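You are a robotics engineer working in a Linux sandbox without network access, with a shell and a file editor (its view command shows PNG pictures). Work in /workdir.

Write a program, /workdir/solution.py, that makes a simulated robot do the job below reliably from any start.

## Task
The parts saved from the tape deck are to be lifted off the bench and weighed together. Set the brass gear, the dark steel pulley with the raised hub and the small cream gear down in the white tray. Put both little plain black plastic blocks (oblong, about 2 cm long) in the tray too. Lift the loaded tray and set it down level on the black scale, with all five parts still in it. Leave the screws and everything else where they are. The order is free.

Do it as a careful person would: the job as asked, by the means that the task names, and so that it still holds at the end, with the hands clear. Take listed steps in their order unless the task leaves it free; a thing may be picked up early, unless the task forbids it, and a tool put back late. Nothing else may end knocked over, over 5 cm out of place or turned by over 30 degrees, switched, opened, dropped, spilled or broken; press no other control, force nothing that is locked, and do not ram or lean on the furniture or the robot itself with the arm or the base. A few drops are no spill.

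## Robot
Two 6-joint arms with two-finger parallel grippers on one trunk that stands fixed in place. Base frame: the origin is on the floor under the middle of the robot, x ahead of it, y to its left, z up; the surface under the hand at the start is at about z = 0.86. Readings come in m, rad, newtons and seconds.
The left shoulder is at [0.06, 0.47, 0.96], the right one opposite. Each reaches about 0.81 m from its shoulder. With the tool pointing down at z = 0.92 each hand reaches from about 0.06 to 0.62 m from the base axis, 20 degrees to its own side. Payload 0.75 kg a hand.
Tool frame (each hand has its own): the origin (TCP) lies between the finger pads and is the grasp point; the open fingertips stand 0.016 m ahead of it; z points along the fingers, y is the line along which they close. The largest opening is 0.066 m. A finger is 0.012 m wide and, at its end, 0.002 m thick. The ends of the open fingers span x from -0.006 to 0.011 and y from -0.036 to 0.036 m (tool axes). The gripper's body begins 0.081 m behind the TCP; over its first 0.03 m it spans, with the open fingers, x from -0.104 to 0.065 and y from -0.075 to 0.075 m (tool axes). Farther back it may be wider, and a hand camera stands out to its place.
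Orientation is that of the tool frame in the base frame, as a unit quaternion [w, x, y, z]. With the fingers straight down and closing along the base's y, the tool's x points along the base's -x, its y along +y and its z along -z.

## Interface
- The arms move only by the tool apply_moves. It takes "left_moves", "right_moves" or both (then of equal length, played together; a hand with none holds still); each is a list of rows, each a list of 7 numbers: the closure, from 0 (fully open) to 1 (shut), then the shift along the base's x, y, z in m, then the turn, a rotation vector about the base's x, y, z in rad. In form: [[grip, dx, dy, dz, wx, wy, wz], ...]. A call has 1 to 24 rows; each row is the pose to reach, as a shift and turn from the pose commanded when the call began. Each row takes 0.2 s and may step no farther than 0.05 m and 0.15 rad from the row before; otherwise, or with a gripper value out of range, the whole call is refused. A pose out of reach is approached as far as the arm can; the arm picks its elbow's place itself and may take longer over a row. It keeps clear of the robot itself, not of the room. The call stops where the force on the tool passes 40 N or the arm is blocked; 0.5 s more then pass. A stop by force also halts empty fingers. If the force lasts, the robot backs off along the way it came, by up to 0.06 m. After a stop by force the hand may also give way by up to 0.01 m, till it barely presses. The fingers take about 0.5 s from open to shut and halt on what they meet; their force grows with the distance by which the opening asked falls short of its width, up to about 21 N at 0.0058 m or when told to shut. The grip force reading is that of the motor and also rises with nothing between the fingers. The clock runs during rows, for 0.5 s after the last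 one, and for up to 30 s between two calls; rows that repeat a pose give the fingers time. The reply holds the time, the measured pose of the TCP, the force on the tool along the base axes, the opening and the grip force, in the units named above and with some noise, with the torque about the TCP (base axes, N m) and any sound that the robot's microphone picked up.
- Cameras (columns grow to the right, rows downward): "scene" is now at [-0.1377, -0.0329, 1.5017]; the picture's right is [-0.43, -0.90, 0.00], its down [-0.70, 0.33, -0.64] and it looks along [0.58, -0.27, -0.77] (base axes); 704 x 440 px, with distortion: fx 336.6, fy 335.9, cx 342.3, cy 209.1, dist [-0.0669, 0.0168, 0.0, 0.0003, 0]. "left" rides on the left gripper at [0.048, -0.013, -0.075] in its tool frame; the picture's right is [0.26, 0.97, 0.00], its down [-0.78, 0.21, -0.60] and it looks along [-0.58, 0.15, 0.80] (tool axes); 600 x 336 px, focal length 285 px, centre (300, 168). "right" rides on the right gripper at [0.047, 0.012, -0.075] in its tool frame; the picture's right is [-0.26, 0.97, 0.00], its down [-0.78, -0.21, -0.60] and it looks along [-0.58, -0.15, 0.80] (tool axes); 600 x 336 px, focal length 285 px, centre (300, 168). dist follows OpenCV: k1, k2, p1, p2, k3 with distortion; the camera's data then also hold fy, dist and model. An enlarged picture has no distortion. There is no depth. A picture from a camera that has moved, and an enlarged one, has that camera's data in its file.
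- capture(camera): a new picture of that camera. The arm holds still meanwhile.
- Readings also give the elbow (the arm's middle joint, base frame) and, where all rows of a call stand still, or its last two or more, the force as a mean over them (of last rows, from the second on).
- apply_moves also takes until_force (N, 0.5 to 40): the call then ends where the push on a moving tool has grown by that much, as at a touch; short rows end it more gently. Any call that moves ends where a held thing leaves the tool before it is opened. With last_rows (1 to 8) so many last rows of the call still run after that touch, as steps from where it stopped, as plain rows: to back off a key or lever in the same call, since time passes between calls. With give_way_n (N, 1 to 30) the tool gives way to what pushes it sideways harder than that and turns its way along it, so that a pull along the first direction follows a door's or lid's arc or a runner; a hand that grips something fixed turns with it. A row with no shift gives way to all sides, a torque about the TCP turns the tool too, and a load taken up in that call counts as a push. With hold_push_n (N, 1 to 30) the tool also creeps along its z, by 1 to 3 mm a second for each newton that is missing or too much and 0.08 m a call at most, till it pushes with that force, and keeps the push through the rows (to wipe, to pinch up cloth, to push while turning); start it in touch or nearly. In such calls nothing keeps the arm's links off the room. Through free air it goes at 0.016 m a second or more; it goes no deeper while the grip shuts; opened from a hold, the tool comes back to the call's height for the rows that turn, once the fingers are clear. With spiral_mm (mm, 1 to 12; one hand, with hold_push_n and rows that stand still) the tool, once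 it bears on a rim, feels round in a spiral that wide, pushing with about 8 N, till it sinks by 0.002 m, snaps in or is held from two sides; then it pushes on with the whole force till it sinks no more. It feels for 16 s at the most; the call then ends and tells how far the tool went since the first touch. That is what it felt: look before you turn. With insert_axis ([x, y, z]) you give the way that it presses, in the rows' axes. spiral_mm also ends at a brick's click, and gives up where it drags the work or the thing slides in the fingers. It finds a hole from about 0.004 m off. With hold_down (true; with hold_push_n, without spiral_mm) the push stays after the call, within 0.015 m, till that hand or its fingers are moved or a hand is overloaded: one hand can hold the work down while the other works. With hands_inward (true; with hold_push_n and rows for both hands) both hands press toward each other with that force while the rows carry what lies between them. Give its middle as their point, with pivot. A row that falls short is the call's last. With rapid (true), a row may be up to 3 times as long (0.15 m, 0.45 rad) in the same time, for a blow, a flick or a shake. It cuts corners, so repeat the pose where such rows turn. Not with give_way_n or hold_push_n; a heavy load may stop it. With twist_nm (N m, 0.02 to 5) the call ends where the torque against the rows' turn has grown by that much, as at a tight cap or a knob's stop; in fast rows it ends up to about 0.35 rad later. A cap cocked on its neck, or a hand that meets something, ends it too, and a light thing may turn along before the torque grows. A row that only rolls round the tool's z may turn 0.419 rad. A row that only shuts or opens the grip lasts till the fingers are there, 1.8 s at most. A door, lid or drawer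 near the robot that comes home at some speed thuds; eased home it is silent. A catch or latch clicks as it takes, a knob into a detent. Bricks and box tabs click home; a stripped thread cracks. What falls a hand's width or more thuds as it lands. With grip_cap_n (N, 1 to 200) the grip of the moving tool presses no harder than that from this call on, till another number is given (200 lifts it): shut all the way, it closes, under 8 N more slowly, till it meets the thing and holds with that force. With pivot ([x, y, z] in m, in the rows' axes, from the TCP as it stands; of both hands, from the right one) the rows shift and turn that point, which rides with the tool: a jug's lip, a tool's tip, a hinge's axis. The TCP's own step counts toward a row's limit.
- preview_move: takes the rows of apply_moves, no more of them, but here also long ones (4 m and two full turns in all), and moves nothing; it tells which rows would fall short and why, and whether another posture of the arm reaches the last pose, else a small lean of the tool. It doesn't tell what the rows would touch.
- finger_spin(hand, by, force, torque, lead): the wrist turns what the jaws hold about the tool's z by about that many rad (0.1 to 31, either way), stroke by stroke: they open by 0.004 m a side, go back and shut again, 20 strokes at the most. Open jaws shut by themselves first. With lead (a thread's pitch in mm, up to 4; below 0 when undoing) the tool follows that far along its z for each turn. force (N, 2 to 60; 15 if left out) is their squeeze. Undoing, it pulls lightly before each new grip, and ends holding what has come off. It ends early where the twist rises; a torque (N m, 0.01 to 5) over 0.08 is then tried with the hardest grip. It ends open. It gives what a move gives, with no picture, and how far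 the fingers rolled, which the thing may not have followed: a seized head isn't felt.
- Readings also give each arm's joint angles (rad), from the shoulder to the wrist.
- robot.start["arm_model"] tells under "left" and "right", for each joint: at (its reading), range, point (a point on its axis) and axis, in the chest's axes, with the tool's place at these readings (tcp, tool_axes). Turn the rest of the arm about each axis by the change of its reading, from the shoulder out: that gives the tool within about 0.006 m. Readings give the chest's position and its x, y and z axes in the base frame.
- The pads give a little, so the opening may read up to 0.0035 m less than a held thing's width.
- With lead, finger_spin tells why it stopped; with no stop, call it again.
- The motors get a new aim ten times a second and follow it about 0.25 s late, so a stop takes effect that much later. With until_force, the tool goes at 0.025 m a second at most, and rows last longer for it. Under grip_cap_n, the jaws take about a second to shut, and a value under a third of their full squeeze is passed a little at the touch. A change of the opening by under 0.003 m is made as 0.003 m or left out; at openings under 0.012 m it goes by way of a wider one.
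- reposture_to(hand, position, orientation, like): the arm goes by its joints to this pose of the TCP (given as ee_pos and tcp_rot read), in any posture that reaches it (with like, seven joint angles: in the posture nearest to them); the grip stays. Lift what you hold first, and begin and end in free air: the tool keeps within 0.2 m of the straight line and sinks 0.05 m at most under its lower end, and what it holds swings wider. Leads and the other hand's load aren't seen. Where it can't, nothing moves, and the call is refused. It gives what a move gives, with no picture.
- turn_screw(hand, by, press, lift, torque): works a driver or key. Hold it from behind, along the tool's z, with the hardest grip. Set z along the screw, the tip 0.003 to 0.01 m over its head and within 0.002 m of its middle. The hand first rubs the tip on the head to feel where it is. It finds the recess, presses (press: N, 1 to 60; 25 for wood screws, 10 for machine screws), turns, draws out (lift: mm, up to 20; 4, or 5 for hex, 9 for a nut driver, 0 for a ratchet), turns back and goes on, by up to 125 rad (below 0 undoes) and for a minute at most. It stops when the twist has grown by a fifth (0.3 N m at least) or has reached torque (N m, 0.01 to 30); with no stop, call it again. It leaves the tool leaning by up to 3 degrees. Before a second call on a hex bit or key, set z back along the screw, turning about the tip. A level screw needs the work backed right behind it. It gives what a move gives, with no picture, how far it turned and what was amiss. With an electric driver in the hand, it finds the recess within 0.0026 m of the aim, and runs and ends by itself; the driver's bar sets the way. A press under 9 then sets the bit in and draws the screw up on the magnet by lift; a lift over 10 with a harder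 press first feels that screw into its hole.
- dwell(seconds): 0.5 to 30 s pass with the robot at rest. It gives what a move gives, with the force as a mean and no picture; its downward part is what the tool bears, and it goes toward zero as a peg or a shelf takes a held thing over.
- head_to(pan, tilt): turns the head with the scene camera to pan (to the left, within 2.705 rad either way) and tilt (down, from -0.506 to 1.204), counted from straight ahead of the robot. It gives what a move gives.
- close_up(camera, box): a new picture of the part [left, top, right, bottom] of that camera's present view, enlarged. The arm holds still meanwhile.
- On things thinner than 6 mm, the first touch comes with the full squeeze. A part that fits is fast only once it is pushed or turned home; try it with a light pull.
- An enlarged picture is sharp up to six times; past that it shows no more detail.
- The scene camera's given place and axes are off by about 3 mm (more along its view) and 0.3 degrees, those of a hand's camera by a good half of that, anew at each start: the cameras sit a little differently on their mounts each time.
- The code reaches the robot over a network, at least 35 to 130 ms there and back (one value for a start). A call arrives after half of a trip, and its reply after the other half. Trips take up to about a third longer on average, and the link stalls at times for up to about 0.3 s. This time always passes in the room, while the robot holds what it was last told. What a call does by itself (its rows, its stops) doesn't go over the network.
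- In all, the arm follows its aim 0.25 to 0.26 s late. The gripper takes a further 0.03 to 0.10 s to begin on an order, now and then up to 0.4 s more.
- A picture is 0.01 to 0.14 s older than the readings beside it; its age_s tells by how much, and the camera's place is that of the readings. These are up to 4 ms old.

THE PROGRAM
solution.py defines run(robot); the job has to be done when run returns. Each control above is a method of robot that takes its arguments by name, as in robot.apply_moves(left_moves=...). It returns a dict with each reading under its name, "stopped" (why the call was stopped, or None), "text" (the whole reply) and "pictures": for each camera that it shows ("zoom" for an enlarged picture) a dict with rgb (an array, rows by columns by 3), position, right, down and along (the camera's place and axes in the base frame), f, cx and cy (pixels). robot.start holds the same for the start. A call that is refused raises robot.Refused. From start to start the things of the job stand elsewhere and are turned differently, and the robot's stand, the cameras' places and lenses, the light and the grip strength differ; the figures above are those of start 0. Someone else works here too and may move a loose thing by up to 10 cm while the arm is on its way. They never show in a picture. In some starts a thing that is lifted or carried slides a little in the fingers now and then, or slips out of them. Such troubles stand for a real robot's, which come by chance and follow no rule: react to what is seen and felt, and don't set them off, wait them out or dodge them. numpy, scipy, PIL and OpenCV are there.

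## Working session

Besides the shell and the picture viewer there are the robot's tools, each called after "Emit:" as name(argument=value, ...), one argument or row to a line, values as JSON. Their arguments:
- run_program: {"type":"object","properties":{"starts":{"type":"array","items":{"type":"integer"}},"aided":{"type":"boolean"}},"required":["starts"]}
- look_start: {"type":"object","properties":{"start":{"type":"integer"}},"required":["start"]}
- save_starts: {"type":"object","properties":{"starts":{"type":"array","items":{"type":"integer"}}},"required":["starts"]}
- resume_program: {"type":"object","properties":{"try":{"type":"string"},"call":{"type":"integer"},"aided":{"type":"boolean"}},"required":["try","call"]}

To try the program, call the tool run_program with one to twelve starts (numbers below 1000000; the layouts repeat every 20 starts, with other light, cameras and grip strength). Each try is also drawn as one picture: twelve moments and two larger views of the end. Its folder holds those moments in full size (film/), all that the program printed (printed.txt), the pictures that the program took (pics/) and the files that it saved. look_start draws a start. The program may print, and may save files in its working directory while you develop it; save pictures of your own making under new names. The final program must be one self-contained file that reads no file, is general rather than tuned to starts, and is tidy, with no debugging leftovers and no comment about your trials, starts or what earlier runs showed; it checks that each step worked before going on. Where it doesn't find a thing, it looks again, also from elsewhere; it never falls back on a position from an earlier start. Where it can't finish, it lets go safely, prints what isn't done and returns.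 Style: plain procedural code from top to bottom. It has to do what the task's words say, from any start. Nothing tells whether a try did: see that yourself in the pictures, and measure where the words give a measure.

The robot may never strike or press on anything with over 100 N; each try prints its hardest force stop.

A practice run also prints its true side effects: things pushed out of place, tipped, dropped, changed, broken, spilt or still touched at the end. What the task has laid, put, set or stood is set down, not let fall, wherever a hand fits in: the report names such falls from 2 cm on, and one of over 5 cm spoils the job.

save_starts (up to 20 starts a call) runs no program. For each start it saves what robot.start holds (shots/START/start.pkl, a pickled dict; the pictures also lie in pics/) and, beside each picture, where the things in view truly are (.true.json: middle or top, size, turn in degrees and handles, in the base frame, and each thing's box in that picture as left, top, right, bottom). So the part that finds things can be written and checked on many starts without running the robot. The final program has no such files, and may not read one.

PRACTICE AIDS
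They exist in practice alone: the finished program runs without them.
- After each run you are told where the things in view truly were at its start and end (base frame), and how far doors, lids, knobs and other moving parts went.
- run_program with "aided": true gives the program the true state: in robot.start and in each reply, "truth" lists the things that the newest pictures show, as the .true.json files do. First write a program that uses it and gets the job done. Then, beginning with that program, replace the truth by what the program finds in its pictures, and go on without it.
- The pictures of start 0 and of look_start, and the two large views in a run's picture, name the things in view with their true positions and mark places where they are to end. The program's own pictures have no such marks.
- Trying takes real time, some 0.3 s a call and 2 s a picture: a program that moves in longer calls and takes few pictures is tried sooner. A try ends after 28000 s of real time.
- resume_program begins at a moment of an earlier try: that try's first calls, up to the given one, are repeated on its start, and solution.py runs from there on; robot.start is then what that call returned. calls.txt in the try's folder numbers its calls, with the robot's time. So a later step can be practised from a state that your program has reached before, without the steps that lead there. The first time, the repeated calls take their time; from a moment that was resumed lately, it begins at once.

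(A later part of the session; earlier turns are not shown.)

```bash
cd /workdir; ls; wc -l dev/sol.py; cat mk.sh; sed -n 1,420p dev/sol.py
```

```text
__pycache__
dev
mk.sh
pics
runs
shots
solution.py
start0
tile.py
1125 dev/sol.py
#!/bin/sh
cat /workdir/dev/sol.py /workdir/dev/wrap.py > /workdir/solution.py; python3 -m py_compile /workdir/solution.py
"""Put the five tape deck parts in the white tray and set the loaded tray on the black scale.

A thing is a dict of kind, place (the middle of its underside) and yaw.
A pose of a hand is x, y, z of the point between the fingertips, then heading, pitch and roll:
with all three at zero the fingers point down and close along y, and pitch leans them ahead.
"""
import cv2
import numpy as np
from scipy import ndimage
from scipy.optimize import least_squares
from scipy.spatial.transform import Rotation

BENCH_Z = 0.86
UP = np.array([0.0, 0.0, 1.0])

# Every thing is a stack of rounded slabs: (length, width, corner radius, bottom, top).
SLABS = {
    "gear": [(0.036, 0.036, 0.018, 0.0, 0.005), (0.012, 0.012, 0.006, 0.0, 0.012)],
    "pulley": [(0.039, 0.039, 0.0195, 0.0, 0.006), (0.013, 0.013, 0.0065, 0.0, 0.014)],
    "pinion": [(0.025, 0.025, 0.0125, 0.0, 0.006), (0.010, 0.010, 0.005, 0.0, 0.013)],
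    "block": [(0.0165, 0.0095, 0.001, 0.0, 0.0065)],
    "block body": [(0.0155, 0.0075, 0.001, 0.0, 0.0058)],
    "tray": [(0.170, 0.120, 0.010, 0.015, 0.016)],
    "tray body": [(0.170, 0.120, 0.010, 0.002, 0.016)],
    "scale": [(0.220, 0.170, 0.016, 0.013, 0.018)],
}
WANTED = {"pulley": 1, "gear": 1, "pinion": 1, "block": 2}
TRAY_FLOOR = 0.004
TRAY_HEIGHT = SLABS["tray"][0][4]
SCALE_HEIGHT = SLABS["scale"][0][4]

# The top view of the bench: its near right corner, its size in cells, and the size of a cell.
MAP_ORIGIN = np.array([0.12, -0.70])
MAP_CELLS = (640, 1160)
CELL = 0.001
MAP_Z = BENCH_Z + 0.003
HEAD_POSES = [(-0.12, 0.88), (0.15, 0.80), (-0.40, 0.95)]

SHOULDER = {"left": np.array([0.06, 0.47, 0.96]), "right": np.array([0.06, -0.47, 0.96])}
PARKED = {"left": np.array([0.26, 0.48, 1.07, 0, 0, 0]), "right": np.array([0.26, -0.50, 1.07, 0, 0, 0])}
WIDEST = 0.066
TIP_TO_WRIST = 0.216
WRIST_REACH = 0.572
WRIST_SWING = 1.9
PITCHES = (0.0, 0.2, 0.35, 0.5, 0.62)
CLEAR = 0.016
HOVER = 0.032
TRANSIT = 0.11
GENTLE = 6
TRAY_GAP = 0.028
TRAY_LIFT = 0.042

# Outlines of the right hand's open fingertips as its camera sees them, in the tool frame.
FINGERTIPS = np.array([[(5.3, -45.0, 16), (7.8, -33.2, 16), (-1.5, -33.2, 16), (-8.9, -38.4, 16)],
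                       [(-6.6, 35.3, 16), (-1.5, 33.2, 16), (7.8, 33.2, 16), (4.9, 43.2, 16)]]) / 1000


# ---------------------------------------------------------------- geometry

def turn(angle):
    return Rotation.from_rotvec(np.multiply.outer(angle, UP)).as_matrix()


def wrap(angle, period=2 * np.pi):
    return (angle + period / 2) % period - period / 2


def distance(a, b):
    """Distance along the bench."""
    return np.linalg.norm(np.asarray(a)[..., :2] - np.asarray(b)[..., :2], axis=-1)


def solid(thing):
    """Corner points of a thing."""
    angles = (np.arange(32) + 0.5) * np.pi / 16
    ring = np.column_stack([np.cos(angles), np.sin(angles)])
    points = []
    for length, width, radius, bottom, top in SLABS[thing["kind"]]:
        flat = np.sign(ring) * [length / 2 - radius, width / 2 - radius] + radius * ring
        points += [np.column_stack([flat, np.full(32, z)]) for z in (bottom, top)]
    return np.vstack(points) @ turn(thing["yaw"]).T + thing["place"]


def outside(thing, points):
    """How far points lie outside a thing's footprint; below zero within it."""
    length, width, radius = SLABS[thing["kind"]][0][:3]
    local = (points[..., :2] - thing["place"][:2]) @ turn(thing["yaw"])[:2, :2]
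    beyond = np.abs(local) - [length / 2 - radius, width / 2 - radius]
    return np.linalg.norm(np.maximum(beyond, 0), axis=-1) + np.minimum(beyond.max(axis=-1), 0) - radius


def apart(a, b):
    """How far the corners of a thing lie apart in two of its poses."""
    return distance(solid(a), solid(b)).max()


def carried_along(thing, old, new):
    """A thing that lay on another, once that one has moved."""
    swing = new["yaw"] - old["yaw"]
    return dict(thing, place=new["place"] + turn(swing) @ (thing["place"] - old["place"]), yaw=thing["yaw"] + swing)


def count_of(things, kind):
    return sum(thing["kind"] == kind for thing in things)


def grid(*axes):
    """All combinations of the values of some axes, one to a row."""
    return np.stack(np.meshgrid(*axes, indexing="ij"), -1).reshape(-1, len(axes))


def map_points(z):
    cells = np.stack(np.meshgrid(*map(np.arange, MAP_CELLS), indexing="ij"), -1)
    return np.dstack([MAP_ORIGIN + CELL * cells, np.full(MAP_CELLS, z)])


def map_value(layer, points):
    cells = np.clip(np.round((points[..., :2] - MAP_ORIGIN) / CELL).astype(int), 0, np.array(MAP_CELLS) - 1)
    return layer[cells[..., 0], cells[..., 1]]


def room_from(mask):
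    """A map of the distance to the nearest marked cell."""
    return cv2.distanceTransform(np.uint8(~mask), cv2.DIST_L2, 5) * CELL


def disc(radius):
    size = 2 * int(radius / CELL) + 1
    return cv2.getStructuringElement(cv2.MORPH_ELLIPSE, (size, size))


# ---------------------------------------------------------------- pictures

def camera_axes(view):
    return np.column_stack([view["right"], view["down"], view["along"]])


def project(view, points):
    local = (points - view["position"]) @ camera_axes(view)
    return view["f"] * local[..., :2] / np.maximum(local[..., 2:], 0.005) + [view["cx"], view["cy"]]


def margin(view, pixels):
    """Distance of pixels from the border of a picture."""
    size = np.array(view["rgb"].shape[1::-1]) - 1
    return np.minimum(pixels, size - pixels).min(axis=-1)


def channels(rgb):
    return np.moveaxis(cv2.GaussianBlur(rgb.astype(np.float32), (0, 0), 0.9), -1, 0)


def warmth(rgb):
    """High on the orange bench, lit or shaded, and low on the things that lie on it."""
    red, green, _ = channels(rgb)
    return np.log(np.maximum(red - green, 0) + 0.06 * red + 6)


def orangeness(rgb):
    """Like warmth, but the same in light and in shade."""
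    red, green, _ = channels(rgb)
    return np.log(np.maximum(red - green, 0) / (red + green + 10) + 0.05)


def blueness(rgb):
    return np.log(channels(rgb)[2] + 6)


def silhouette(view, points, count):
    """Points spread along the outline of a convex solid, and the outward normals in the picture."""
    pixels = project(view, points)
    order = cv2.convexHull(pixels.astype(np.float32), returnPoints=False)[:, 0]
    order = np.append(order, order[0])
    along = np.append(0, np.cumsum(np.linalg.norm(np.diff(points[order], axis=0), axis=1)))
    marks = (np.arange(count) + 0.5) * along[-1] / count
    spread = np.column_stack([np.interp(marks, along, points[order, k]) for k in range(3)])
    return spread, normals_of(np.diff(pixels[order], axis=0)[np.searchsorted(along, marks) - 1])


def normals_of(tangents):
    return tangents[:, ::-1] * [1, -1] / np.linalg.norm(tangents, axis=1, keepdims=True)


def contrast(image, pixels, normals, width):
    """How much the image rises from just inside to just outside an outline."""
    inner, outer = (ndimage.map_coordinates(image, [p[..., 1], p[..., 0]], order=1, cval=np.nan)
                    for p in (pixels - width * normals, pixels + width * normals))
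    return np.nan_to_num(outer - inner)


def fit(view, image, thing, reach):
    """Slide and turn a thing's outline onto the edges of a picture.

    The thing comes back with the share of its outline that lies on an edge, and their strength."""
    shifts = grid(np.linspace(-1, 1, 9), np.linspace(-1, 1, 9), [0])
    pixel = np.linalg.norm(thing["place"] - view["position"]) / view["f"]
    length, width = SLABS[thing["kind"]][0][:2]
    swing = 0.0 if length == width else 0.15 if width > 0.1 else 0.5
    while True:
        span = max(1.5, reach / 4 / pixel)
        soft = cv2.GaussianBlur(image, (0, 0), span / 3)
        tries = []
        for yaw in np.unique(thing["yaw"] + np.linspace(-swing, swing, 9)):
            points, normals = silhouette(view, solid(dict(thing, yaw=yaw)), 64)
            rise = contrast(soft, project(view, points + reach * shifts[:, None]), normals, span)
            edge = np.tanh(rise / 0.6).mean(axis=1)
            k = edge.argmax()
            tries.append(dict(thing, place=thing["place"] + reach * shifts[k], yaw=yaw,
                              edge=edge[k], share=(rise[k] > 0.2).mean()))
        thing = max(tries, key=lambda t: t["edge"])
        if reach / 4 < 0.6 * pixel:
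            return thing
        reach, swing = reach / 2, swing / 2


def colours(view, thing):
    """Colours of the pixels within a thing's outline, and of those just round it."""
    mask = np.ones(view["rgb"].shape[:2], np.uint8)
    cv2.fillConvexPoly(mask, cv2.convexHull(np.int32(np.round(project(view, solid(thing))))), 0)
    pixel = np.linalg.norm(thing["place"] - view["position"]) / view["f"]
    off = cv2.distanceTransform(mask, cv2.DIST_L2, 3) * pixel
    within = cv2.erode(1 - mask, np.ones((3, 3))) > 0
    return view["rgb"][within] + 1.0, view["rgb"][(off > 0.0025) & (off < 0.006)] + 1.0


def top_view(views, z):
    """Pictures laid flat on a level plane; rows run along x."""
    points = map_points(z)
    flat, depth = np.zeros(MAP_CELLS + (3,), np.uint8), np.zeros(MAP_CELLS)
    for view in views:
        pixels = project(view, points).astype(np.float32)
        inside = margin(view, pixels)
        better = inside > depth
        flat[better] = cv2.remap(view["rgb"], pixels, None, cv2.INTER_LINEAR)[better]
        depth[better] = inside[better]
    return flat


def covered_by(things, eye, grow):
    """The cells of the top view that some things stand on or hide from an eye."""
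    mask = np.zeros(MAP_CELLS, np.uint8)
    for points in map(solid, things):
        flat = eye + (points - eye) * (MAP_Z - eye[2]) / (points[:, 2:] - eye[2])
        cells = np.round((np.vstack([flat, points])[:, :2] - MAP_ORIGIN) / CELL).astype(np.int32)
        cv2.fillConvexPoly(mask, cv2.convexHull(cells[:, ::-1].copy()), 1)
    return cv2.dilate(mask, disc(grow)) > 0


def dips(image, size, full):
    """From 0 to 1: how far the image dips under its surroundings, in spots smaller than size."""
    around = cv2.morphologyEx(cv2.GaussianBlur(image, (0, 0), 1.2), cv2.MORPH_CLOSE, np.ones((size, size)))
    return np.clip((around - image - 0.15) / full, 0, 1)


def candidates(likeness, kind, z, count):
    """The things of a kind whose footprints fit a likeness map best."""
    length, width = SLABS[kind][0][:2]
    shrink, steps = (4, 18) if width > 0.1 else (1, 1 if length == width else 8)
    small = cv2.blur(likeness.astype(np.float32), (shrink, shrink))[::shrink, ::shrink]
    cell = CELL * shrink
    half = int(0.75 * np.hypot(length, width) / cell) + 3
    cells = grid(*[np.arange(-half, half + 1)] * 2).reshape(2 * half + 1, -1, 2)
    yaws, scores = np.arange(steps) * np.pi / steps, []
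    for yaw in yaws:
        off = outside({"kind": kind, "place": np.zeros(3), "yaw": yaw}, cell * cells)
        core, ring = off <= 0, (off > 0.002) & (off <= 0.005 + width / 12)
        scores.append(cv2.filter2D(small, -1, core / core.sum() - ring / ring.sum()))
    best = np.max(scores, axis=0)
    peaks = np.argwhere(best == ndimage.maximum_filter(best, int(1.5 * width / cell)))
    peaks = peaks[np.argsort(-best[tuple(peaks.T)])[:count]]
    return [{"kind": kind, "place": np.append(MAP_ORIGIN + cell * np.array([i, j]), z),
             "yaw": yaws[np.argmax([s[i, j] for s in scores])], "like": best[i, j]} for i, j in peaks]


# ---------------------------------------------------------------- the scene camera

def aim_head(job, pan, tilt):
    job["now"] = job["robot"].head_to(pan=pan, tilt=tilt)
    job["wide"] = job["robot"].capture(camera="scene")["pictures"]["scene"]


def close_up(job, middle, width):
    """An enlarged picture of the scene, so many pixels wide, about a pixel."""
    size = np.array(job["wide"]["rgb"].shape[1::-1])
    half = size * min(width / size[0], 1) / 2
    middle = np.clip(middle, half, size - half)
    box = [int(v) for v in np.concatenate([middle - half, middle + half])]
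    return job["robot"].close_up(camera="scene", box=box)["pictures"]["zoom"]


def look_at(job, place, radius):
    wide = job["wide"]
    span = radius * wide["f"] / ((place - wide["position"]) @ wide["along"])
    return close_up(job, project(wide, place), 2.7 * span)


def look_over_bench(job):
    """Enlarged pictures that together cover the bench within the arms' reach."""
    wide = job["wide"]
    width = 0.72 * wide["f"]
    half = np.array([0.5, 0.31]) * width
    pixels = project(wide, grid([0.17, 0.73], [-0.62, 0.43], [BENCH_Z]))
    low = np.maximum(pixels.min(axis=0), 0) + half
    high = np.minimum(pixels.max(axis=0), wide["rgb"].shape[1::-1]) - half
    counts = np.ceil(np.maximum(high - low, 0) / (2 * half - 28)).astype(int) + 1
    return [close_up(job, middle, width) for middle in grid(*map(np.linspace, low, high, counts))]


def bench_colour(flat):
    red, green, blue = channels(flat)
    return np.median(flat[(red > 1.25 * green) & (green > 1.2 * blue) & (red > 60)], axis=0)


def find_large(job, kind, flat):
    """Where the white tray or the black scale may be in a top view, the best match first."""
    red, green, blue = channels(flat)
    bench = job["bench"]
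    pale = (blue + 4) / (red + 4) > 1.6 * bench[2] / bench[0]
    if kind == "tray":
        likeness = pale * np.clip(green / bench[1] - 0.2, 0, 1)
    else:
        likeness = pale & (red < 0.33 * bench[0]) & (flat.max(axis=-1) > 0)
    return [thing for thing in candidates(likeness, kind, BENCH_Z, 2) if thing["like"] > 0.25]


def refine_large(view, thing, reach):
    """The scale, or the tray on the bench or on the scale, fitted to a picture."""
    if thing["kind"] == "scale":
        return fit(view, warmth(view["rgb"]), thing, reach)
    if thing["place"][2] < MAP_Z:
        return fit(view, warmth(view["rgb"]) - blueness(view["rgb"]), thing, reach)
    return dict(fit(view, -blueness(view["rgb"]), dict(thing, kind="tray body"), reach), kind="tray")


def display_end(flat, scale):
    """The scale, turned so that its x runs away from the display and the button."""
    patch = grid(np.linspace(0.07, 0.09, 5), np.linspace(-0.02, 0.02, 9), [0]) @ turn(scale["yaw"]).T
    ahead, behind = (map_value(flat[..., 1], scale["place"] + side * patch).mean() for side in (1, -1))
    return dict(scale, yaw=scale["yaw"] + np.pi * (ahead > behind))


def merit(part, view, bench):
    """Up to 4 for a sharp outline that holds the colour of its kind and has bare bench round it."""
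    within, around = colours(view, part)
    if len(within) < 10 or len(around) < 10 or part["edge"] < 0.42:
        return 0.0
    own, (red, green, blue) = np.median(within, axis=0), np.median(around, axis=0)
    yellow, light = (own[1] - own[2]) / (own[1] + own[2] + 10), np.quantile(within[:, 1], 0.75)
    on_bench = 0.10 < (red - green) / (red + green) < 0.36 and (green - blue) / (green + blue) > 0.13
    coloured = {"gear": yellow > 0.24, "pulley": yellow < 0.2, "pinion": yellow < 0.24 and light > 0.45 * red,
                "block": light < 0.35 * bench[0]}[part["kind"]]
    warm = around[:, 0] - around[:, 1]
    hue = warm / (around[:, 0] + around[:, 1] + 10)
    bare = (hue > 0.75 * np.quantile(hue, 0.7)) & (warm > 0.3 * np.quantile(warm, 0.7))
    return (2 * part["like"] + part["share"] + bare.mean()) * (on_bench and coloured)


def failed_grasps(job, part):
    return [grasp for grasp in job["failed"] if distance(grasp, part["place"]) < 0.012]


def find_loose(job, views, least):
    """Add to the job the parts still to be fetched that lie on the bench in some pictures.

    A newcomer, which lies where no clutter was at first, needs only the least merit.
    Once all parts of a kind are known, nothing of the first clutter is taken for one."""
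    flat, loose, eye = top_view(views, MAP_Z), job["loose"], views[0]["position"]
    bench, room = bench_colour(flat), room_from(job["fixed"])
    flat[covered_by([job["tray"], job["scale"]], eye, 0.002)] = bench
    large = np.maximum(dips(warmth(flat), 51, 0.5), dips(orangeness(flat), 51, 0.4))
    for kind in WANTED:
        known, found = job["known"][kind] >= WANTED[kind], []
        likeness = (dips(warmth(flat), 21, 0.7) if kind == "block" else large) * ~(job["fixed"] & known)
        images = [warmth(view["rgb"]) + orangeness(view["rgb"]) * (kind != "block") for view in views]
        for part in candidates(likeness * (map_points(MAP_Z)[..., 1] > -0.6), kind, BENCH_Z, 10):
            k = np.argmax([margin(view, project(view, part["place"])) for view in views])
            part = fit(views[k], images[k], part, 0.004)
            part["merit"] = merit(part, views[k], bench)
            if part["merit"] > (least if map_value(room, part["place"]) > 0.005 else np.inf if known else 3.56):
                found.append(part)
        wanted = WANTED[kind] - min(count_of(job["loaded"], kind), count_of(job["fetched"], kind))
        for part in sorted(found, key=lambda part: -part["merit"]):
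            if (count_of(loose, kind) < wanted and len(failed_grasps(job, part)) < 4
                    and all(outside(other, part["place"]) > 0.003 for other in loose + [job["tray"]])):
                loose.append(part)
        job["known"][kind] = max(job["known"][kind], count_of(loose, kind) + WANTED[kind] - wanted)
    job["fixed"] &= ~covered_by([job["tray"], job["scale"]] + loose, job["wide"]["position"], 0.003)


def find_loaded(view, tray):
    """The parts that lie in the tray, told apart by colour and by the widest circle that fits them.

    Steel may glint as white as the tray, but its edges show."""
    floor = tray["place"][2] + TRAY_FLOOR
    flat, points = top_view([view], floor + 0.004), map_points(floor)
    _, green, blue = channels(flat) + 5
    dark = dips(blueness(flat), 51, 1.0)
    marked = (dark > 0.1) | (cv2.morphologyEx(blueness(flat), cv2.MORPH_GRADIENT, disc(0.001)) > 0.12)
    free, loaded = outside(tray, points) < -0.007, []
    for kind, mask, gaps, least in (("gear", green > 1.4 * blue, 0.001, 0.008), ("pulley", marked, 0.004, 0.0175),
                                    ("pinion", marked, 0.001, 0.0116), *[("block", dark > 0.9, 0, 0.003)] * 2):
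        mask = ndimage.binary_fill_holes(cv2.morphologyEx(np.uint8(mask & free), cv2.MORPH_CLOSE, disc(gaps)))
        radius = room_from(~mask)
        note("in tray", kind, radius.max() * 1000)
        if radius.max() > least:
            mask &= distance(points, points[radius == radius.max()][0]) < radius.max() + 0.005
            loaded += candidates(mask, kind, floor, 1)
            free &= outside(loaded[-1], points) > 0.005
    return loaded


def map_marks(job):
    """Mark what is not bare bench, and find the bench's near edge."""
    red, green, blue = channels(job["flat"]) + 4
    bench = job["bench"]
    hue = (red - green) / (red + green) / ((bench[0] - bench[1]) / (bench[0] + bench[1]))
    yellow = (green - blue) / (green + blue) / ((bench[1] - bench[2]) / (bench[1] + bench[2]))
    odd = (hue < 0.6) | (hue > 1.9) | (yellow < 0.4)
    job["marks"] = odd | (dips(warmth(job["flat"]), 21, 0.5) > 0.7)
    job["bench_edge"] = MAP_ORIGIN[0] + CELL * np.argmax(odd.mean(axis=1) < 0.5)
```

```bash
cd /workdir; sed -n 420,800p dev/sol.py
```

```text
    job["bench_edge"] = MAP_ORIGIN[0] + CELL * np.argmax(odd.mean(axis=1) < 0.5)
    job.setdefault("fixed", job["marks"].copy())


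def map_clutter(job):
    """Mark the things that are no part of the job; bulky ones count as tall."""
    clutter = job["marks"] & (map_points(MAP_Z)[..., 0] > job["bench_edge"] + 0.012)
    clutter &= ~covered_by([job["tray"], job["scale"]] + job["loose"], job["wide"]["position"], 0.006)
    bulk = cv2.morphologyEx(np.uint8(clutter), cv2.MORPH_CLOSE, disc(0.003))
    bulk = cv2.morphologyEx(bulk, cv2.MORPH_OPEN, disc(0.022))
    job["clutter"] = clutter
    job["bulk"] = cv2.dilate(bulk, np.ones((28, 9)), anchor=(4, 0)) > 0


def survey(job):
    """Find the tray, the scale and the parts, with both hands parked; whether tray and scale were seen."""
    tiles = look_over_bench(job)
    job["flat"] = top_view(tiles, MAP_Z)
    job["bench"] = bench_colour(job["flat"])
    trays, scales = find_large(job, "tray", job["flat"]), find_large(job, "scale", job["flat"])
    if trays and "scale" in job and outside(job["scale"], trays[0]["place"]) < 0.035:
        job["scale"] = look_again(job, job["scale"])
    elif trays and scales:
        scale = refine_large(look_at(job, scales[0]["place"], 0.2), scales[0], 0.025)
        job["scale"] = display_end(top_view(tiles, BENCH_Z + SCALE_HEIGHT), scale)
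    else:
        return False
    tray = trays[0]
    tray["place"][2] += SCALE_HEIGHT * (outside(job["scale"], tray["place"]) < 0.035)
    view = look_at(job, tray["place"], 0.16)
    job["tray"] = refine_large(view, tray, 0.03)
    note("tray", job["tray"]["place"], np.degrees(job["tray"]["yaw"]), job["tray"]["edge"], view=view, thing=job["tray"])
    job["loaded"], job["loose"] = find_loaded(view, job["tray"]), []
    map_marks(job)
    find_loose(job, tiles, 2.6)
    return True


def look_again(job, last):
    """The tray or the scale as it stands now, seen past a hand: the same dict if it has not moved."""
    view = look_at(job, last["place"], 0.22)
    flat = top_view([view], last["place"][2] + SLABS[last["kind"]][0][4])
    tries = [refine_large(view, last, reach) for reach in (0.01, 0.025)]
    for found in find_large(job, last["kind"], flat):
        if distance(found["place"], last["place"]) < 0.13:
            place = np.append(found["place"][:2], last["place"][2])
            turned = last["yaw"] + wrap(found["yaw"] - last["yaw"], np.pi)
            tries += [refine_large(view, dict(last, place=place, yaw=yaw), 0.025) for yaw in (last["yaw"], turned)]
    best, still = max(tries, key=lambda thing: thing["edge"]), refine_large(view, last, 0.004)
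    note("again", last["kind"], apart(best, last) * 1000, best["edge"], still["edge"], view=view, thing=best)
    moved = apart(best, last) > 0.012 and (best["edge"] > still["edge"] + 0.06 or still["edge"] < 0.2)
    return best if moved else last


# ---------------------------------------------------------------- the arms

def tool_axes(pose):
    angles = pose[..., 3:] * [1, -1, 1]
    return Rotation.from_euler("ZYX", angles).as_matrix() * [-1, 1, -1]


def fingertip(pitch):
    """The point between the fingertips, in the tool frame; leaning, it is at their lower corner."""
    return np.array([0.003 + 0.008 * np.clip(pitch, 0, 0.6), 0.0, 0.016])


def tcp_of(pose):
    return pose[:3] - tool_axes(pose) @ fingertip(pose[4])


def bearing(hand, points):
    return np.arctan2(points[..., 1] - SHOULDER[hand][1], points[..., 0] - SHOULDER[hand][0])


def raised(pose, height):
    return pose + [0, 0, height, 0, 0, 0]


def wrist_from_shoulder(hand, pose):
    return pose[..., :3] - TIP_TO_WRIST * tool_axes(pose)[..., 2] - SHOULDER[hand]


def swung(hand, pose, height):
    """A pose once the shoulder alone has raised it by a height."""
    axis = np.cross(wrist_from_shoulder(hand, pose), UP)
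    swing = Rotation.from_rotvec(axis * height / np.cross(axis, pose[:3] - SHOULDER[hand])[2]).as_matrix()
    return pose_of(hand, SHOULDER[hand] + swing @ (tcp_of(pose) - SHOULDER[hand]), swing @ tool_axes(pose))


def posture(job, hand):
    """The tool's place and axes as read, and how they change with each joint's angle."""
    now, model = job["now"], job["model"][hand]
    position = np.array(now[hand + "_ee_pos"])
    axes = Rotation.from_quat(np.roll(now[hand + "_tcp_rot"], -1)).as_matrix()
    rotation, shift, columns = np.array(now["chest axes"]).T, np.array(now["chest position"]), []
    for at, point, axis, angle in zip(model["at"], np.array(model["point"]), np.array(model["axis"]),
                                      now[hand + "_joint angles"]):
        if axis.any():
            columns.append(np.append(np.cross(rotation @ axis, position - rotation @ point - shift), rotation @ axis))
            joint = Rotation.from_rotvec(axis * (angle - at)).as_matrix()
            rotation, shift = rotation @ joint, shift + rotation @ (point - joint @ point)
    return {"tcp": position, "axes": axes, "jacobian": np.transpose(columns)}


def true_tool(read, offsets):
    """The tool's place and axes once the joints' offsets are allowed for."""
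    error = read["jacobian"] @ offsets
    return read["tcp"] + error[:3], Rotation.from_rotvec(error[3:]).as_matrix() @ read["axes"]


def pose_of(hand, tcp, axes):
    heading, pitch, roll = Rotation.from_matrix(axes * [-1, 1, -1]).as_euler("ZYX") * [1, -1, 1]
    tip = tcp + axes @ fingertip(pitch)
    outward = bearing(hand, tip)
    return np.append(tip, [outward + wrap(heading - outward), pitch, roll])


def hand_pose(job, hand):
    return pose_of(hand, *true_tool(posture(job, hand), job["offsets"][hand]))


def send(job, hand, rows, **options):
    """Play rows of shifts and turns at the hand's present opening; whether they ran to their end."""
    rows = [[float(1 - job["gap"][hand] / WIDEST), *map(float, row)] for row in rows]
    job["now"] = job["robot"].apply_moves(**{hand + "_moves": rows}, **options)
    return job["now"]["stopped"] is None


def move(job, hand, goal, step=0.04):
    """One call that goes straight from where the hand is to a pose."""
    start = hand_pose(job, hand)
    way = goal - start
    count = int(np.clip(np.ceil(max(np.linalg.norm(way[:3]) / step, np.abs(way[3:]).sum() / (3 * step))), 1, 24))
    return send(job, hand, [np.append(tcp_of(pose) - tcp_of(start),
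                                      Rotation.from_matrix(tool_axes(pose) @ tool_axes(start).T).as_rotvec())
                            for pose in np.linspace(start, goal, count + 1)[1:]])


def travel(job, hand, goal, leg=0.5, step=0.04):
    """Go straight to a pose in legs, each of which makes good the sag of the one before."""
    start = hand_pose(job, hand)
    way = goal - start
    count = int(np.ceil(max(np.linalg.norm(way[:3]) / leg, np.abs(way[3:]).sum() / (4.5 * leg), 1)))
    return all(move(job, hand, pose, step) for pose in np.linspace(start, goal, count + 1)[1:])


def near(pose, goal, tolerance):
    error = np.abs(pose - goal)
    return error[:3].max() < tolerance and error[3:].max() < 10 * tolerance


def settle(job, hand, goal, tolerance):
    """Close in on a pose until the readings agree with it."""
    for _ in range(5):
        if near(hand_pose(job, hand), goal, tolerance) or not move(job, hand, goal, 0.02):
            break


def set_gap(job, hand, gap, force=200):
    job["gap"][hand] = np.clip(gap, 0, WIDEST)
    send(job, hand, np.zeros((2, 6)), grip_cap_n=force)


def finger_gap(job, hand):
    return job["now"][hand + "_finger_gap"]


def holding(job, hand):
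    """Whether the fingers press on something that keeps them from closing as far as they were told to."""
    return finger_gap(job, hand) > job["gap"][hand] + 0.0008 and job["now"][hand + "_gripper_force"] > 1.5


def above(hand, pose):
    """A pose at transit height from which the hand comes down to a pose, drawn in to be in reach."""
    high = np.append(pose[:2], [BENCH_Z + TRANSIT, *pose[3:]])
    wrist = wrist_from_shoulder(hand, high)
    spare = np.sqrt((WRIST_REACH - 0.01) ** 2 - wrist[2] ** 2) / np.linalg.norm(wrist[:2]) - 1
    high[:2] += wrist[:2] * min(spare, 0)
    return high


def approach(job, hand, pose, gap):
    """Open the fingers to a gap and come to hover where they point at a pose; whether the hand got there."""
    job["gap"][hand] = gap
    hover = swung(hand, pose, HOVER)
    hover[:3] -= HOVER * np.tan(pose[4]) * turn(pose[3])[:, 0]
    if travel(job, hand, above(hand, hover)) and travel(job, hand, hover, 0.05, 0.02):
        settle(job, hand, hover, 0.004)
    return near(hand_pose(job, hand), hover, 0.012)


def nod(job, hand, height):
    """Raise or lower the hand from the shoulder alone; gives how far it has risen.

    Friction holds the other joints still, so the fingers do not skid on what they touch."""
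    before, swing = hand_pose(job, hand)[2], posture(job, hand)["jacobian"][:, 1]
    send(job, hand, np.linspace(0, swing * height / swing[2], int(abs(height) / 0.006) + 2)[1:])
    return hand_pose(job, hand)[2] - before


def rise(job, hand, height):
    """Lift the hand off what it rests on."""
    for slack in (0.01, 0.003, 0.003, 0.003):
        if height > 0.003:
            height -= nod(job, hand, height + slack)


def line_up(job, hand, pose):
    """At its present height, bring the hand onto the arc by which the shoulder lowers it to a pose."""
    for _ in range(5):
        now = hand_pose(job, hand)
        start = swung(hand, pose, max(now[2] - pose[2], CLEAR))
        if near(now, start, 0.0025) or not move(job, hand, start, 0.01):
            break


def lower(job, hand, pose, beyond):
    """Bring the hand down to a pose, and at most so far beyond it, to rest lightly on what it meets.

    It has met something when it falls behind its command although the shoulder was under way."""
    line_up(job, hand, pose)
    start, height = job["now"][hand + "_joint angles"][1], hand_pose(job, hand)[2] - pose[2]
    slack, behind = 0.045, 0.0
    while height + beyond > 0.001 and slack > 0 and behind < (0.004 if height < 0.005 else 0.012):
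        under_way = job["now"][hand + "_joint angles"][1] - start > 0.004
        step = min(np.clip(height + 0.001, 0.003, 0.01), height + beyond)
        sunk = -nod(job, hand, -step)
        height -= sunk
        if job["now"]["stopped"]:
            return hand_pose(job, hand)
        if under_way:
            behind = 0.0 if sunk > 0.0015 else behind + step - sunk
        else:
            slack -= step - sunk
    for relief in (behind + 0.002, 0.003, 0.003):
        if nod(job, hand, relief) > 0.0005:
            break
    return hand_pose(job, hand)


def park(job, hand):
    """Rise clear of the bench, then go out of the scene camera's way."""
    pose = hand_pose(job, hand)
    if pose[2] < BENCH_Z + TRANSIT - 0.02:
        rise(job, hand, 0.02)
        travel(job, hand, raised(above(hand, pose), 0.01), step=0.025)
    for _ in range(3):
        if travel(job, hand, PARKED[hand]):
            break


# ---------------------------------------------------------------- the hand cameras

def hand_picture(job, hand):
    return dict(job["robot"].capture(camera=hand)["pictures"][hand], read=posture(job, hand))


def in_tool(picture):
    """A hand's picture with its camera placed in the tool frame."""
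    read = picture["read"]
    right, down, along = (read["axes"].T @ camera_axes(picture)).T
    return dict(picture, position=(picture["position"] - read["tcp"]) @ read["axes"],
                right=right, down=down, along=along)


def corrected(picture, offsets, mount):
    """A hand's picture with its camera placed where it truly is."""
    local, (tcp, axes) = in_tool(picture), true_tool(picture["read"], offsets)
    right, down, along = (axes @ camera_axes(local)).T
    return dict(picture, position=tcp + axes @ (local["position"] + mount), right=right, down=down, along=along)


def hand_view(job, hand):
    return corrected(hand_picture(job, hand), job["offsets"][hand], job["mount"][hand])


def measure_mount(hand, pictures):
    """How far a hand's camera sits from its given place, judged by the open fingertips."""
    view = in_tool(pictures[0])
    corners = FINGERTIPS * [1, 1 if hand == "right" else -1, 1]
    starts, ends = corners[:, :-1].reshape(-1, 3), corners[:, 1:].reshape(-1, 3)
    points = np.linspace(starts, ends, 10)[1:-1].reshape(-1, 3)
    normals = normals_of(np.tile(project(view, ends) - project(view, starts), (8, 1)))
    images = [np.log(channels(picture["rgb"])[0] + 6) for picture in pictures]
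    mount = np.zeros(3)
    for reach in (0.006, 0.001):
        tries = mount + reach * grid(*[np.linspace(-1, 1, 19)] * 3)
        pixels = project(view, points - tries[:, None])
        edge = np.mean([np.tanh(np.abs(contrast(image, pixels, normals, 1.2)) / 1.5) for image in images], (0, 2))
        mount = tries[np.argmax(edge - 500 * (tries ** 2).sum(axis=1))]
    return mount


def whiteness(rgb):
    """About 1 on the tray, -1 on the bench and 0 on dark things."""
    red, _, blue = channels(rgb) + 3
    return cv2.GaussianBlur(np.float32((red > 55) * (1.0 * (blue > 0.68 * red) - (blue < 0.6 * red))), (0, 0), 0.8)


def rim_matches(view, image, corners, span):
    """Points of the tray's rim, and the pixels and normals of the edges found near them."""
    points, normals = silhouette(view, corners, 200)
    far = ((project(view, points - 0.001 * UP) - project(view, points)) * normals).sum(axis=1) < 0
    points, normals = points[far], normals[far]
    pixels = project(view, points) + np.arange(-span, span + 0.1, 0.25)[:, None, None] * normals
    drop = -contrast(image, pixels, normals, 1.2)
    good = drop.max(axis=0) > 1.1
    return points[good], pixels[drop.argmax(axis=0), np.arange(len(points))][good], normals[good]


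def measure_offsets(pictures, mount, tray):
    """The joints' offsets that lay the tray's rim onto its edges, and how many points then fit."""
    images, corners, offsets = [whiteness(picture["rgb"]) for picture in pictures], solid(tray), np.zeros(6)

    def misses(offsets):
        return np.concatenate([((project(corrected(picture, offsets, mount), points) - pixels) * normals).sum(axis=1)
                               for picture, (points, pixels, normals) in zip(pictures, matches)])

    for span in (40, 28, 16, 8, 4, 4):
        matches = [rim_matches(corrected(picture, offsets, mount), image, corners, span)
                   for picture, image in zip(pictures, images)]
        offsets = least_squares(lambda x: np.append(misses(x), x / [0.01, 0.01, 0.01, 0.03, 0.03, 0.04]),
                                offsets, loss="soft_l1", x_scale=0.01).x
    return offsets, int((np.abs(misses(offsets)) < 1.5).sum())


def calibrate(job, hand):
    """Look at the tray from two sides to learn where the hand and its camera truly are.

    Gives whether the hand may go on; after three looks in vain it has to trust its readings."""
    if job["looks_left"][hand] == 0:
        return True
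    job["looks_left"][hand] -= 1
    job["gap"][hand] = WIDEST
    tray, pictures = job["tray"], []
    for side in (-0.4, 0.4):
        heading = bearing(hand, tray["place"]) + side
        poses = np.array([[*(tray["place"] - turn(heading)[:, 0] * (0.06 + 0.25 * pitch) + UP * 0.1),
                           heading, pitch, 0] for pitch in PITCHES])
        pose = above(hand, poses[np.argmax(np.append(in_reach(hand, poses)[:-1], True))])
        travel(job, hand, pose)
        settle(job, hand, pose, 0.008)
        pictures.append(hand_picture(job, hand))
    park(job, hand)
    if look_again(job, tray) is not tray:
        return False
    mount = measure_mount(hand, pictures)
    offsets, count = measure_offsets(pictures, mount, tray)
    note("calib", hand, np.degrees(offsets), mount * 1000, count)
    if count < 80:
        return False
    job["offsets"][hand], job["mount"][hand], job["looks_left"][hand] = offsets, mount, 0
    return True


def search_by_hand(job):
    """Look over the bench from close by, with each hand's camera, for parts not yet found."""
    for hand, side in (("left", 1), ("right", -1)):
        if job["loose"] or not calibrate(job, hand):
            return
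        job["gap"][hand] = WIDEST
        for x, y, heading in ((0.20, 0.28, 0.0), (0.20, 0.08, 0.0), (0.36, 0.08, 0.0), (0.46, 0.12, -1.57)):
            if job["loose"] or not travel(job, hand, above(hand, np.array([x, side * y, 0, side * heading, 0, 0]))):
                break
            view = hand_view(job, hand)
            find_loose(job, [view], 3.1)
            note("search", hand, len(job["loose"]), view=view)
        park(job, hand)


def sight(job, hand, part):
    """A part as the hand's camera sees it near its known place, or None.

    The camera looks at a slant, so the search starts from several places along the heading."""
    view, ahead = hand_view(job, hand), turn(hand_pose(job, hand)[3])[:, 0]
    image, shape = warmth(view["rgb"]) + orangeness(view["rgb"]), part["kind"].replace("block", "block body")
    seen = max((fit(view, image, dict(part, kind=shape, place=part["place"] + shift * ahead), reach)
                for shift, reach in ((0, 0.009), (0, 0.004), (-0.009, 0.006), (0.009, 0.006))), key=lambda t: t["edge"])
    note("sight", part["kind"], (seen["place"] - part["place"]) * 1000, seen["edge"], view=view, thing=seen)
    return dict(seen, kind=part["kind"]) if seen["edge"] > 0.3 else None
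```

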